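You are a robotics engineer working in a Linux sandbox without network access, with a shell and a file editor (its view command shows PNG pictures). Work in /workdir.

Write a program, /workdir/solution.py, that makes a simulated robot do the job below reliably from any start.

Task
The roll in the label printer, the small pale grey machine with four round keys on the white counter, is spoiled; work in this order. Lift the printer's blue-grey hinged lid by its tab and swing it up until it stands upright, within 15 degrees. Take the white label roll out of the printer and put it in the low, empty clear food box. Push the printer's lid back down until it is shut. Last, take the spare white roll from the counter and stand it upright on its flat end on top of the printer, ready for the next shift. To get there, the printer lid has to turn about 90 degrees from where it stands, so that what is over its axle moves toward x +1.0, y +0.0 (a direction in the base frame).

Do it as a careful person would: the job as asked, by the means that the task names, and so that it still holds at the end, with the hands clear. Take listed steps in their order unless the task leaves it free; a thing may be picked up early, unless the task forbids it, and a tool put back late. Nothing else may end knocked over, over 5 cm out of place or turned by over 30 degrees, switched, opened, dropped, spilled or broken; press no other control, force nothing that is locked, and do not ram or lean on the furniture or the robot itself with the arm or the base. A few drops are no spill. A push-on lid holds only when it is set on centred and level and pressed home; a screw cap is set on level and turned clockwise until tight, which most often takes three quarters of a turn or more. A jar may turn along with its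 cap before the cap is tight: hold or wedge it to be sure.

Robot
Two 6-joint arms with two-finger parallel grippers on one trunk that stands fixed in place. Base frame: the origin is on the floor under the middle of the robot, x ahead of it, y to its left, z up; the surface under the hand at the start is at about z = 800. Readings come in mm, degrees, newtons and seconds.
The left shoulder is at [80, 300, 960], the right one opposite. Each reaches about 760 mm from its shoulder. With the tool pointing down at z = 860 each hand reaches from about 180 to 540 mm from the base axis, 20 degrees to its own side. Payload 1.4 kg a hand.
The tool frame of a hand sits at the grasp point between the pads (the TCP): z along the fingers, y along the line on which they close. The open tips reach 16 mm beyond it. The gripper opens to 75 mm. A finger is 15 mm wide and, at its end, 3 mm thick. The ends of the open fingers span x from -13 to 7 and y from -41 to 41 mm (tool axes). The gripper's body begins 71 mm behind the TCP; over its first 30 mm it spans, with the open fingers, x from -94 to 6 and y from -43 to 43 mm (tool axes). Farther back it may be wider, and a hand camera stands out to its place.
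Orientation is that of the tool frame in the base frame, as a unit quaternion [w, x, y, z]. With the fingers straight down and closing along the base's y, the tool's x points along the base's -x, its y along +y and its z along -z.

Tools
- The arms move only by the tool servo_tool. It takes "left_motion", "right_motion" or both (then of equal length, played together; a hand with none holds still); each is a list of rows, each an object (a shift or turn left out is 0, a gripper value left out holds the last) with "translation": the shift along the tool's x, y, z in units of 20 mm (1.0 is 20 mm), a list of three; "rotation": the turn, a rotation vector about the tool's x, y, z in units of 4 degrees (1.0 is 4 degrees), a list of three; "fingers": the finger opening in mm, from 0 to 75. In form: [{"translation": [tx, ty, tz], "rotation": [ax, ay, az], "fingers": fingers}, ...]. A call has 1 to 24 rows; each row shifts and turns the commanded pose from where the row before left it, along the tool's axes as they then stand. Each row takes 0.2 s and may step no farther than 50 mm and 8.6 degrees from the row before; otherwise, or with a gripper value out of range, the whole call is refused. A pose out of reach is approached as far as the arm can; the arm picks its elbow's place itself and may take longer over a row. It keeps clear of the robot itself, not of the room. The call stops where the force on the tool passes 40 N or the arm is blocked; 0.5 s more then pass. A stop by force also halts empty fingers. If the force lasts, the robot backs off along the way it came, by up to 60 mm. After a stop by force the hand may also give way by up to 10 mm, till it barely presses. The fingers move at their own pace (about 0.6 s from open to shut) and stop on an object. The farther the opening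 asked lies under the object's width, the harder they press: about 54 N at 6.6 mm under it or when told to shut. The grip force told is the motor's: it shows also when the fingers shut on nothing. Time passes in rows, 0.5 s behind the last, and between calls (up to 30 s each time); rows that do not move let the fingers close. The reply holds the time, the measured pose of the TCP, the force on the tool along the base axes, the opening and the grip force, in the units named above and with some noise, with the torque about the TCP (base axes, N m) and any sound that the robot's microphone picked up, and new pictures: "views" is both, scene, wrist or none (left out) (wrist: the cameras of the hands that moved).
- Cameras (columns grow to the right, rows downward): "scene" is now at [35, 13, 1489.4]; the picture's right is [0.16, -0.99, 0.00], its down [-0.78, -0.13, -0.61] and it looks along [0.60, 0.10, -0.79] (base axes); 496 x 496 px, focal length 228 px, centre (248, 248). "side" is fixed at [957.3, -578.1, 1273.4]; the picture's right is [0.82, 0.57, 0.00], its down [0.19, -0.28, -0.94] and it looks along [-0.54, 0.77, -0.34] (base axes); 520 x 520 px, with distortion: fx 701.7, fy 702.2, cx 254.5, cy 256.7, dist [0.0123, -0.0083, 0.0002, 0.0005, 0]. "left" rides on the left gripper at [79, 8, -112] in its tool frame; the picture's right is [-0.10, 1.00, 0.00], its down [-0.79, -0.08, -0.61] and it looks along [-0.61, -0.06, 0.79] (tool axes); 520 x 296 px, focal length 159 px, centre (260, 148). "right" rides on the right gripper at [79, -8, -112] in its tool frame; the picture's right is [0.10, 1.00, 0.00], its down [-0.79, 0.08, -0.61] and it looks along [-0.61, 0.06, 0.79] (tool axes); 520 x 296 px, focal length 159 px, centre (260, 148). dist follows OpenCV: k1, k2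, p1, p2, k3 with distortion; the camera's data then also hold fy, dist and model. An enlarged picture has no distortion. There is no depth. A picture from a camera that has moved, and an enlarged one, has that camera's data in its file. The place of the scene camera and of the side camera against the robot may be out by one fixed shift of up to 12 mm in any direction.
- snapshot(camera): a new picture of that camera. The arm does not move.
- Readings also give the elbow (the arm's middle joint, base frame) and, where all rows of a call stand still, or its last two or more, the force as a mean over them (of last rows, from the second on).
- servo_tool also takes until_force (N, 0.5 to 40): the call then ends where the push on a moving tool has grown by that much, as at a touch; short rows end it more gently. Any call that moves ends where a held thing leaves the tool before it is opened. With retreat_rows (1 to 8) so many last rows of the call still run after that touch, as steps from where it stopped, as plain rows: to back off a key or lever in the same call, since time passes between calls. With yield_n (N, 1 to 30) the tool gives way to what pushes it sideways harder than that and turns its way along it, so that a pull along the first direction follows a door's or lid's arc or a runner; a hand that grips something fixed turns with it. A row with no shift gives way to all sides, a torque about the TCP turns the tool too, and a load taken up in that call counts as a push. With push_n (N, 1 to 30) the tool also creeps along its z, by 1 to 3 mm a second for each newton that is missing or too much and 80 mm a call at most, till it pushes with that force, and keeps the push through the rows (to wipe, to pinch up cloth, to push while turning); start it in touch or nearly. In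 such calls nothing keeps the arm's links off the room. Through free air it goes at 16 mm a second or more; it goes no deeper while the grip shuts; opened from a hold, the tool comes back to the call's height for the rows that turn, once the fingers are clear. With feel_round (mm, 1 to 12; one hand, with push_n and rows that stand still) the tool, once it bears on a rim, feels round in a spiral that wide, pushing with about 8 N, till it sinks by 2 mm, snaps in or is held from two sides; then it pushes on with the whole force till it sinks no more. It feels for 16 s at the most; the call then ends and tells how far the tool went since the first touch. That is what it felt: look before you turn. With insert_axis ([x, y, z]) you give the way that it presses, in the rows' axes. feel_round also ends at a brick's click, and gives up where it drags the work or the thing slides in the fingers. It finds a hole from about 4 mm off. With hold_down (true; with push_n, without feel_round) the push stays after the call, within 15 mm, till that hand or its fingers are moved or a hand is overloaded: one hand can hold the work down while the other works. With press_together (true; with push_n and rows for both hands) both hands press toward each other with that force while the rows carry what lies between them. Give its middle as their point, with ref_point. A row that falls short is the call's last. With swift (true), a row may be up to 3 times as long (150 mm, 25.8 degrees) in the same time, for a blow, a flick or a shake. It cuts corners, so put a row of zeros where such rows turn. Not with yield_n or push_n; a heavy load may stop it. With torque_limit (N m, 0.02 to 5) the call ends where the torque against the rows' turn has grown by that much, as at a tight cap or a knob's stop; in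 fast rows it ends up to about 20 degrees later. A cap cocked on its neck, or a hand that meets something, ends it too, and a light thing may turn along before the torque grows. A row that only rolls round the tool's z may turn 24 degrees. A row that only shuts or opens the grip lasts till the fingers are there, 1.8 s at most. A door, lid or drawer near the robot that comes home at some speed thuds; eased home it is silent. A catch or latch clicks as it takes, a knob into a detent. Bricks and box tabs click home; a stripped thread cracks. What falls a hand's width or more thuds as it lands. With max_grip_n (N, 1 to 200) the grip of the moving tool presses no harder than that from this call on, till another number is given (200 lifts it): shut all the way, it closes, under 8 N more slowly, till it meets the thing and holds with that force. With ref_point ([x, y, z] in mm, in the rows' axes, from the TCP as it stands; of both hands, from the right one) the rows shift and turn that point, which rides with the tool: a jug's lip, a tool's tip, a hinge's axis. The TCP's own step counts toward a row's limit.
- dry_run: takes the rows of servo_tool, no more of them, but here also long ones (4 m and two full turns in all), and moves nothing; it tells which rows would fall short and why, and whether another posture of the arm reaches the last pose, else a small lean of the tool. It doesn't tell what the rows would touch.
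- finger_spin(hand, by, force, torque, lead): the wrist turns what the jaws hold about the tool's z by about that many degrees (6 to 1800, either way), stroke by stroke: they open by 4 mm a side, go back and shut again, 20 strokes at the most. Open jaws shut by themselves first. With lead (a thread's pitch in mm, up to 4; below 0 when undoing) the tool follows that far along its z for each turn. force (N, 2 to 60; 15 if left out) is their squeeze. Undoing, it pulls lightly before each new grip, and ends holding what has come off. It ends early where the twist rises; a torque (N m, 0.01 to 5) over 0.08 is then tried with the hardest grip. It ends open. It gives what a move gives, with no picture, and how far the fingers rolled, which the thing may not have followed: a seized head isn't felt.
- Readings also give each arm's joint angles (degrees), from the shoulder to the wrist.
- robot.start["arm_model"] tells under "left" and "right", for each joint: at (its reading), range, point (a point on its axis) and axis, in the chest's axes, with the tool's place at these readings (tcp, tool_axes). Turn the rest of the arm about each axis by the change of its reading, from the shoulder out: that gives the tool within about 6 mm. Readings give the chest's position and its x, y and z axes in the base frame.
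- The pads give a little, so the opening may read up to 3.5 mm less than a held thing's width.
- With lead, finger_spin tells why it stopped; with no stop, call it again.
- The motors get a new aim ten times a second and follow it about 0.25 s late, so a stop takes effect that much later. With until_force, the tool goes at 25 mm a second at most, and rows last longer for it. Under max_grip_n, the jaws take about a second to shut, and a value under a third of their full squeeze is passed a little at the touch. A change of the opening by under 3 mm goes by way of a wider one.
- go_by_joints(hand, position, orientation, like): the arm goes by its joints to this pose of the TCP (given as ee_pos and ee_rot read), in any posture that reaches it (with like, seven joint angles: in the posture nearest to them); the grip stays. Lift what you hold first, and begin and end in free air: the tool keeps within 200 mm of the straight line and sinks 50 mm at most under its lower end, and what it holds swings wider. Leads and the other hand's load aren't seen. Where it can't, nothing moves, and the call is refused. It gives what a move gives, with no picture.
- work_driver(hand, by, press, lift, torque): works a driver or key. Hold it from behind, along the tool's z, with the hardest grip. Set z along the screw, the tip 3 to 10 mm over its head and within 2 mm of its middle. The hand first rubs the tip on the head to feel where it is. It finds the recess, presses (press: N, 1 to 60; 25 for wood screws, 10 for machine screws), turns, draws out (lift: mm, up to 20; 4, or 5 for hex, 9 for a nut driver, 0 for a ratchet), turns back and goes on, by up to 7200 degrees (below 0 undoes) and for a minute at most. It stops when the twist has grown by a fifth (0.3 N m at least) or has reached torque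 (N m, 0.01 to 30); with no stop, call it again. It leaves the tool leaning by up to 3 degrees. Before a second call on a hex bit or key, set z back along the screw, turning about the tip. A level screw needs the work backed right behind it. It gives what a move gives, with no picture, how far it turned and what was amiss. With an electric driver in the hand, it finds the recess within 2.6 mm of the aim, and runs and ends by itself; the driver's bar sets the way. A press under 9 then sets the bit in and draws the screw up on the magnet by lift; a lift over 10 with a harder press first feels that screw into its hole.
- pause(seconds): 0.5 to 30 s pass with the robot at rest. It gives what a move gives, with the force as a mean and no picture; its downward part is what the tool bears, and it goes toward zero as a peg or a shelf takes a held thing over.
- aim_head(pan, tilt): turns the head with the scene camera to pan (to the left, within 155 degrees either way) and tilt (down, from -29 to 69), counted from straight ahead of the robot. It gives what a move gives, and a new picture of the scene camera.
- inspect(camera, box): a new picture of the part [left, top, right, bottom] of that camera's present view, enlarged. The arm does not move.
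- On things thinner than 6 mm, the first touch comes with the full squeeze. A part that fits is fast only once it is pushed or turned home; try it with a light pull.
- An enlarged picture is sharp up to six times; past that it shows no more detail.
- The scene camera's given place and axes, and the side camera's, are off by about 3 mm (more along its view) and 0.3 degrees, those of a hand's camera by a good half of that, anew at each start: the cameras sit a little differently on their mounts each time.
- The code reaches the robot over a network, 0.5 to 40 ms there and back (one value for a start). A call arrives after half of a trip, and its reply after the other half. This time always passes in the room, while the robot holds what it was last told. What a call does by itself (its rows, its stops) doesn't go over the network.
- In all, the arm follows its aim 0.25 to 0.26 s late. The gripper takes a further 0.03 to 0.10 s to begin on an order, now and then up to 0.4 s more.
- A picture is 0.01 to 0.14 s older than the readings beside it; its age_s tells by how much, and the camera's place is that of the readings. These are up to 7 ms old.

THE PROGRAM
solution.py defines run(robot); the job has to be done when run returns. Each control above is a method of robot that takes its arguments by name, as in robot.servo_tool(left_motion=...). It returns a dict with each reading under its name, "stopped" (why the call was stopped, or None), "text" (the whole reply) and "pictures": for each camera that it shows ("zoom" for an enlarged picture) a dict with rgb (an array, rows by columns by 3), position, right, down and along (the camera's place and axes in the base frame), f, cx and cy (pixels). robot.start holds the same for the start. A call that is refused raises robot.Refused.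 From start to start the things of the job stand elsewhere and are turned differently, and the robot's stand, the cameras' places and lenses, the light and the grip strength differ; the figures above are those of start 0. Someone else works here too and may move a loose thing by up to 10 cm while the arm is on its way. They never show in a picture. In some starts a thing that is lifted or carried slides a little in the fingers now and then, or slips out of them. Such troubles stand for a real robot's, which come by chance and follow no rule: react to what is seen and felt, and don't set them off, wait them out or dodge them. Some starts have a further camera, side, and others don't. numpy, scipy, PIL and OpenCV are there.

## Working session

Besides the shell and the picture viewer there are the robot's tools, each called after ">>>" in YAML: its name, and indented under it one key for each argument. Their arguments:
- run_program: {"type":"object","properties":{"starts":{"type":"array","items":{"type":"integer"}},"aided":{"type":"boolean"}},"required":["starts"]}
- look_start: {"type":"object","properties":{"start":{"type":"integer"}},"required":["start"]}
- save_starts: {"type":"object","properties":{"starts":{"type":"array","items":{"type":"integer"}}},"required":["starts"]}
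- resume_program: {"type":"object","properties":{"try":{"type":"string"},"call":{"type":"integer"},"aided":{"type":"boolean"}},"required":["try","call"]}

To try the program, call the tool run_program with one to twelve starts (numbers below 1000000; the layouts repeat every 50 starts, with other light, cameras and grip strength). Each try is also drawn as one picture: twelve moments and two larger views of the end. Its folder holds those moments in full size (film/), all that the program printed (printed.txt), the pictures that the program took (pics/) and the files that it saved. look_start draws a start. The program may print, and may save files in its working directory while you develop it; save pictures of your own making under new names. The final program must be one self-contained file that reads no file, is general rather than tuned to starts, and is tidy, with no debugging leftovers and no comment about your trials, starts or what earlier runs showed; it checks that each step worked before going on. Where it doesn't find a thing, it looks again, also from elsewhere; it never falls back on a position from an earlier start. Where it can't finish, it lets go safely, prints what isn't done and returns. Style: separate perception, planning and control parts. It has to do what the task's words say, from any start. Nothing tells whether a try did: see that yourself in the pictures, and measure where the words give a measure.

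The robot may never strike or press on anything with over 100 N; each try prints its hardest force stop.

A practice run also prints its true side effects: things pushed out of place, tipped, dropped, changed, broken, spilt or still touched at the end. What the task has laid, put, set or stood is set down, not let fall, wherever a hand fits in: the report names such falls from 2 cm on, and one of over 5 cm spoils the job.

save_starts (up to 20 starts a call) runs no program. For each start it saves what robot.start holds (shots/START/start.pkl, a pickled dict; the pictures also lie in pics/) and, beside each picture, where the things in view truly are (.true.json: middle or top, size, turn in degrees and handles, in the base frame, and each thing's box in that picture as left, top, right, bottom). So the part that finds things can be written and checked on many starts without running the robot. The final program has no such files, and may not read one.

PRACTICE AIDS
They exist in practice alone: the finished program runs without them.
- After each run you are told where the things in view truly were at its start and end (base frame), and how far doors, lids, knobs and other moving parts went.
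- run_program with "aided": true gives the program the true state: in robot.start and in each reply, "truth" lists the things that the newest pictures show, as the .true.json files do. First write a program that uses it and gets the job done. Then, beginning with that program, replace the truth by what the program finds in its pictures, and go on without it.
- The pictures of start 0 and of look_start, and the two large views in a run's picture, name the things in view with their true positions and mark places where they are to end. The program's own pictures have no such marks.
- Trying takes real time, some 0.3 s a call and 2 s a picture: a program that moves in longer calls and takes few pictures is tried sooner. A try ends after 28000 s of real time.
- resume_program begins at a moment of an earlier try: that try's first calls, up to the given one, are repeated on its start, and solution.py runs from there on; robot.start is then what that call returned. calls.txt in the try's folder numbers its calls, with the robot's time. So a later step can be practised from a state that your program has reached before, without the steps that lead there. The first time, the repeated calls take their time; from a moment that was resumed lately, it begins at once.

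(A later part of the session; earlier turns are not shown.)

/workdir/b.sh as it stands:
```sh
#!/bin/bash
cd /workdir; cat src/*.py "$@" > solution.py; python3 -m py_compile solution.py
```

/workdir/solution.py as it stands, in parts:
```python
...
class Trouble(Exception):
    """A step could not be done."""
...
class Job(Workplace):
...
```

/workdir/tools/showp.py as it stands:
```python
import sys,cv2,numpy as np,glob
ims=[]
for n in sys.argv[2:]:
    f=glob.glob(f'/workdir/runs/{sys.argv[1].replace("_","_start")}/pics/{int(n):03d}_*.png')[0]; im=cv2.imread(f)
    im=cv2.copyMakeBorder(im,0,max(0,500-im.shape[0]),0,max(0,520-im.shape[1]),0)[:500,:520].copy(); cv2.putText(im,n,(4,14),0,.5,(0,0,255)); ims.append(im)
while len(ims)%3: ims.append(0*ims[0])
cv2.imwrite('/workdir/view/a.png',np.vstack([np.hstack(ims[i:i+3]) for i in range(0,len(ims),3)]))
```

View /workdir/runs/033_start1091/film.png

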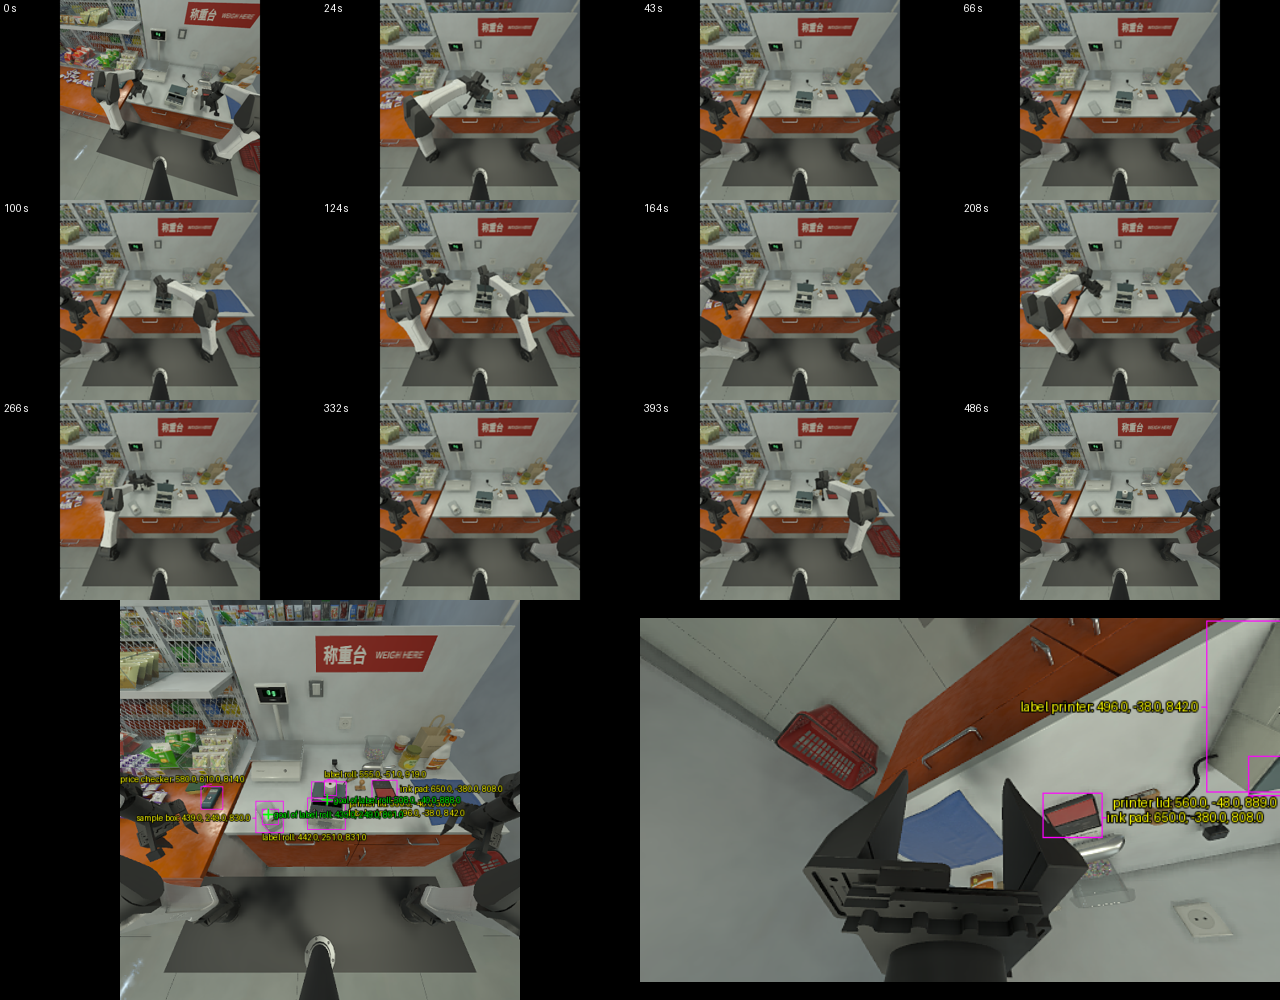

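```bash
cd /workdir && python3 tools/showp.py 033_1091 175 191 214 228 244 261; sed -n 150,185p runs/033_start1091/calls.txt | cut -c1-160
```

```text
150 343.3 s servo_tool
151 343.3 s inspect
152 346.9 s servo_tool
153 347.9 s servo_tool
154 347.9 s inspect
155 352.2 s servo_tool
156 368.1 s servo_tool
157 369.0 s servo_tool
158 369.1 s inspect
159 370.1 s servo_tool
160 371.4 s servo_tool
161 372.4 s servo_tool
162 373.3 s servo_tool
163 374.4 s servo_tool
164 375.3 s servo_tool
165 376.2 s servo_tool
166 377.1 s servo_tool
167 378.1 s servo_tool
168 379.0 s servo_tool
169 379.9 s servo_tool
170 382.4 s servo_tool
171 386.2 s servo_tool
172 392.5 s servo_tool
173 393.3 s servo_tool
174 395.0 s servo_tool
175 399.3 s servo_tool
176 399.3 s inspect
177 400.1 s inspect
178 401.5 s inspect
179 402.1 s inspect
180 407.1 s servo_tool
181 408.0 s servo_tool
182 408.1 s inspect
183 411.7 s servo_tool
184 412.6 s servo_tool
185 412.6 s inspect
```

View /workdir/view/a.png

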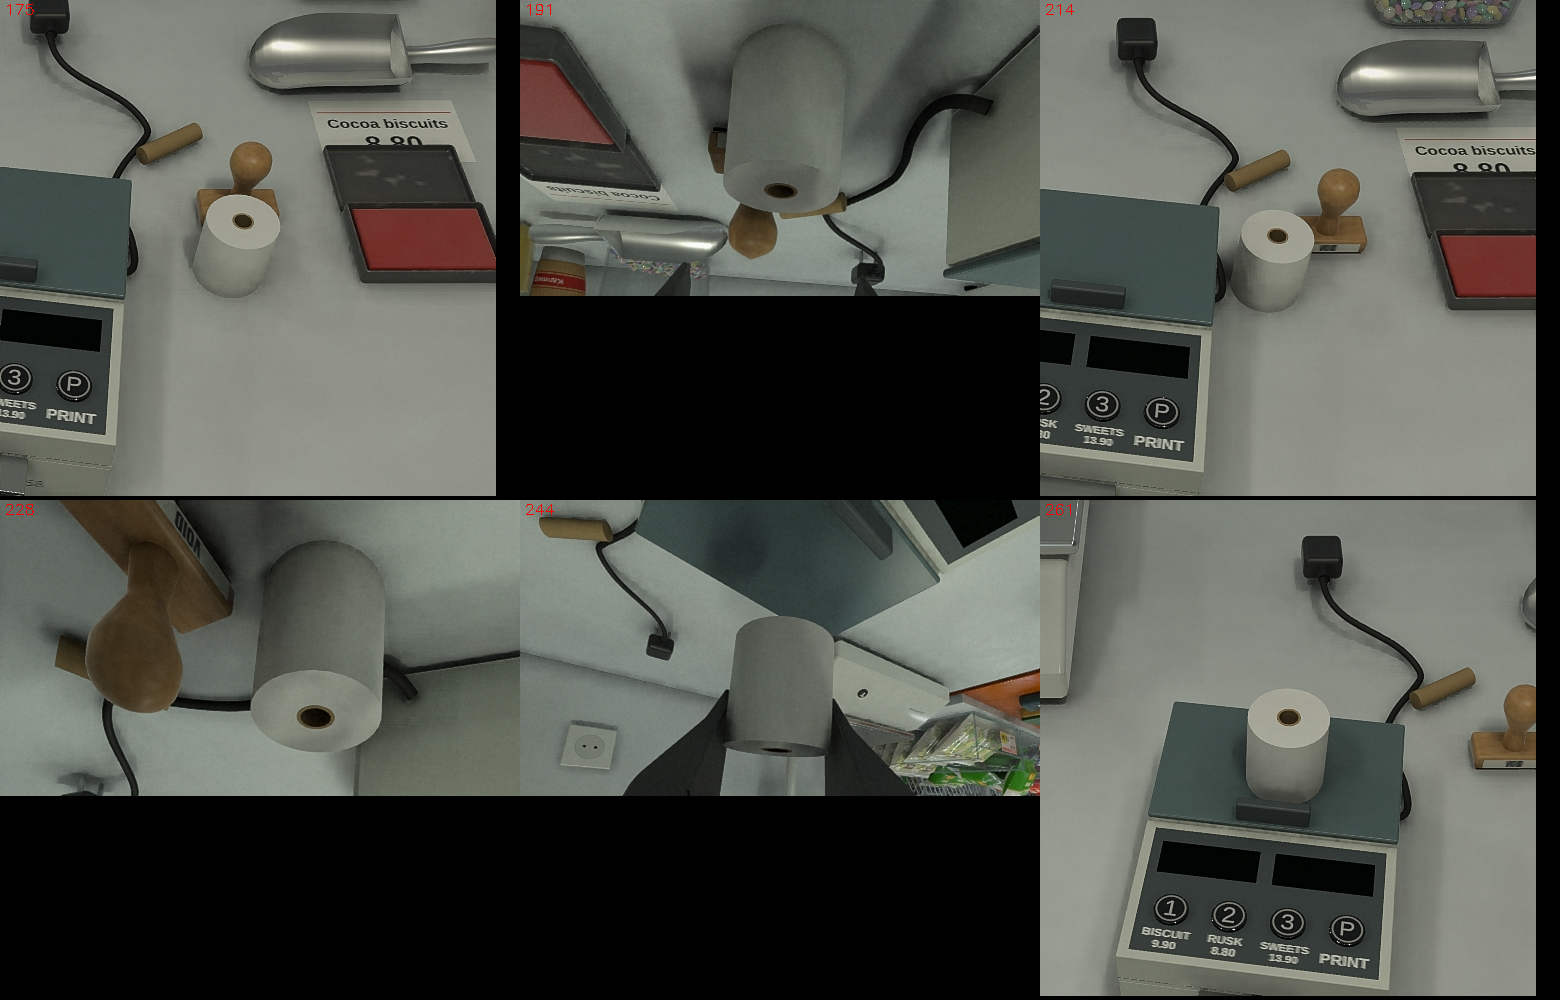

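```bash
cd /workdir && cat > dev/force_slide.py <<'EOF'


_lift = Job.lift_lid
_count = [0]
def _failing(self):
    _count[0] += 1
    if _count[0] <= 2:
        raise Trouble("forced")
    return _lift(self)
Job.lift_lid = _failing
EOF
./b.sh dev/force_slide.py && tail -12 solution.py
```

```text
            return
    print("Done.")


_lift = Job.lift_lid
_count = [0]
def _failing(self):
    _count[0] += 1
    if _count[0] <= 2:
        raise Trouble("forced")
    return _lift(self)
Job.lift_lid = _failing
```

>>> run_program:
  starts: [1077,1083]
  aided: true

```text
start 1077: the program ran to its end; ended at 457 s after 221 calls; force stops 0; side effects: none; picture: runs/034_start1077/film.png
truly, at the start (base frame, mm): printer lid middle [604.0, 93.0, 889.0], turned to -0.0 degrees (shut 0.0, open 105.0); sample box middle [487.0, 309.0, 830.0], turned 129.0 degrees; label roll middle [576.0, -205.0, 829.0], turned 174.0 degrees; label printer middle [545.0, 67.0, 842.0], turned -67.0 degrees; biscuit price key middle [468.0, 95.0, 887.0], slid to -0.0 (shut 0.0, open 2.0); rusk price key middle [482.0, 61.0, 887.0], slid to -0.0 (shut 0.0, open 2.0); sweets price key middle [497.0, 26.0, 887.0], slid to -0.0 (shut 0.0, open 2.0); ink pad middle [700.0, -330.0, 808.0], turned -90.0 degrees; print key middle [512.0, -8.0, 887.0], slid to -0.0 (shut 0.0, open 2.0); rubber stamp middle [700.0, -190.0, 839.0], turned -90.0 degrees; left counter drawer middle [620.0, 160.0, 645.0], slid to 0.0 (shut 0.0, open 380.0); right counter drawer middle [620.0, -520.0, 645.0], slid to 0.0 (shut 0.0, open 380.0); shop scale tare button middle [796.0, 260.0, 864.0], slid to -0.0 (shut 0.0, open 2.0); old price card middle [797.0, -340.0, 800.0], turned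 -90.0 degrees; empty roll core middle [775.0, -145.0, 808.0], turned -150.0 degrees; scan key middle [615.0, 660.0, 829.0], slid to -0.0 (shut 0.0, open 2.0)
truly, at the end (base frame, mm): printer lid middle [598.0, 100.0, 889.0], turned to -0.0 degrees (shut 0.0, open 105.0); label roll middle [482.0, 309.0, 831.0], turned 39.0 degrees; sample box middle [487.0, 309.0, 830.0], turned 129.0 degrees; label roll middle [595.0, 96.0, 919.0], turned -162.0 degrees; label printer middle [540.0, 72.0, 842.0], turned -65.0 degrees; biscuit price key middle [462.0, 98.0, 887.0], slid to -0.0 (shut 0.0, open 2.0)
truly, parts that move: printer lid turns from 0 (shut) to 105 (open) degrees: -0 at the start, -0 to 92.7 on the way, -0 at the end; biscuit price key slides from 0 (shut) to 2 (open) mm: -0 at the start, -0 to -0 on the way, -0 at the end; rusk price key slides from 0 (shut) to 2 (open) mm: -0 at the start, -0 to -0 on the way, -0 at the end; sweets price key slides from 0 (shut) to 2 (open) mm: -0 at the start, -0 to -0 on the way, -0 at the end; print key slides from 0 (shut) to 2 (open) mm: -0 at the start, -0 to -0 on the way, -0 at the end; left counter drawer slides from 0 (shut) to 380 (open) mm: 0 at the start, 0 to 0 on the way, 0 at the end; right counter drawer slides from 0 (shut) to 380 (open) mm: 0 at the start, 0 to 0 on the way, 0 at the end; shop scale tare button slides from 0 (shut) to 2 (open) mm: -0 at the start, -0 to -0 on the way, -0 at the end
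Looking again: forced.
Looking again: forced.
Done.

start 1083: the program ran to its end; ended at 599 s after 277 calls; force stops 0; side effects: none; picture: runs/034_start1083/film.png
truly, at the start (base frame, mm): printer lid middle [648.0, -64.0, 889.0], turned to -0.0 degrees (shut 0.0, open 105.0); sample box middle [586.0, 228.0, 830.0], turned -75.0 degrees; label roll middle [504.0, -234.0, 829.0], turned -106.0 degrees; label printer middle [586.0, -45.0, 842.0], turned -107.0 degrees; print key middle [513.0, -82.0, 887.0], slid to -0.0 (shut 0.0, open 2.0); sweets price key middle [524.0, -46.0, 887.0], slid to -0.0 (shut 0.0, open 2.0); biscuit price key middle [545.0, 26.0, 887.0], slid to -0.0 (shut 0.0, open 2.0); rusk price key middle [535.0, -10.0, 887.0], slid to -0.0 (shut 0.0, open 2.0); ink pad middle [750.0, -380.0, 808.0], turned -90.0 degrees; rubber stamp middle [750.0, -240.0, 839.0], turned -90.0 degrees; left counter drawer middle [670.0, 110.0, 645.0], slid to 0.0 (shut 0.0, open 380.0); scan key middle [665.0, 610.0, 829.0], slid to -0.0 (shut 0.0, open 2.0); price checker middle [680.0, 610.0, 814.0], turned -90.0 degrees; label printer cord middle [794.0, -146.0, 814.0]; empty roll core middle [825.0, -195.0, 808.0], turned -150.0 degrees
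truly, at the end (base frame, mm): printer lid middle [626.0, -58.0, 889.0], turned to -0.0 degrees (shut 0.0, open 105.0); label roll middle [586.0, 231.0, 831.0], turned 17.0 degrees; sample box middle [586.0, 228.0, 830.0], turned -75.0 degrees; label roll middle [625.0, -60.0, 919.0], turned -138.0 degrees; label printer middle [563.0, -43.0, 842.0], turned -104.0 degrees
truly, parts that move: printer lid turns from 0 (shut) to 105 (open) degrees: -0 at the start, -0 to 90.1 on the way, -0 at the end; print key slides from 0 (shut) to 2 (open) mm: -0 at the start, -0 to -0 on the way, -0 at the end; sweets price key slides from 0 (shut) to 2 (open) mm: -0 at the start, -0 to -0 on the way, -0 at the end; biscuit price key slides from 0 (shut) to 2 (open) mm: -0 at the start, -0 to -0 on the way, -0 at the end; rusk price key slides from 0 (shut) to 2 (open) mm: -0 at the start, -0 to -0 on the way, -0 at the end; left counter drawer slides from 0 (shut) to 380 (open) mm: 0 at the start, 0 to 0 on the way, 0 at the end; scan key slides from 0 (shut) to 2 (open) mm: -0 at the start, -0 to -0 on the way, -0 at the end; shop scale tare button slides from 0 (shut) to 2 (open) mm: -0 at the start, -0 to -0 on the way, -0 at the end
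Looking again: forced.
Looking again: forced.
Looking again: the spare roll is not where it was.
Done.
```

```bash
cd /workdir && ./b.sh && cmp solution.py dev/solution_032.py && echo same
```

```text
same
```

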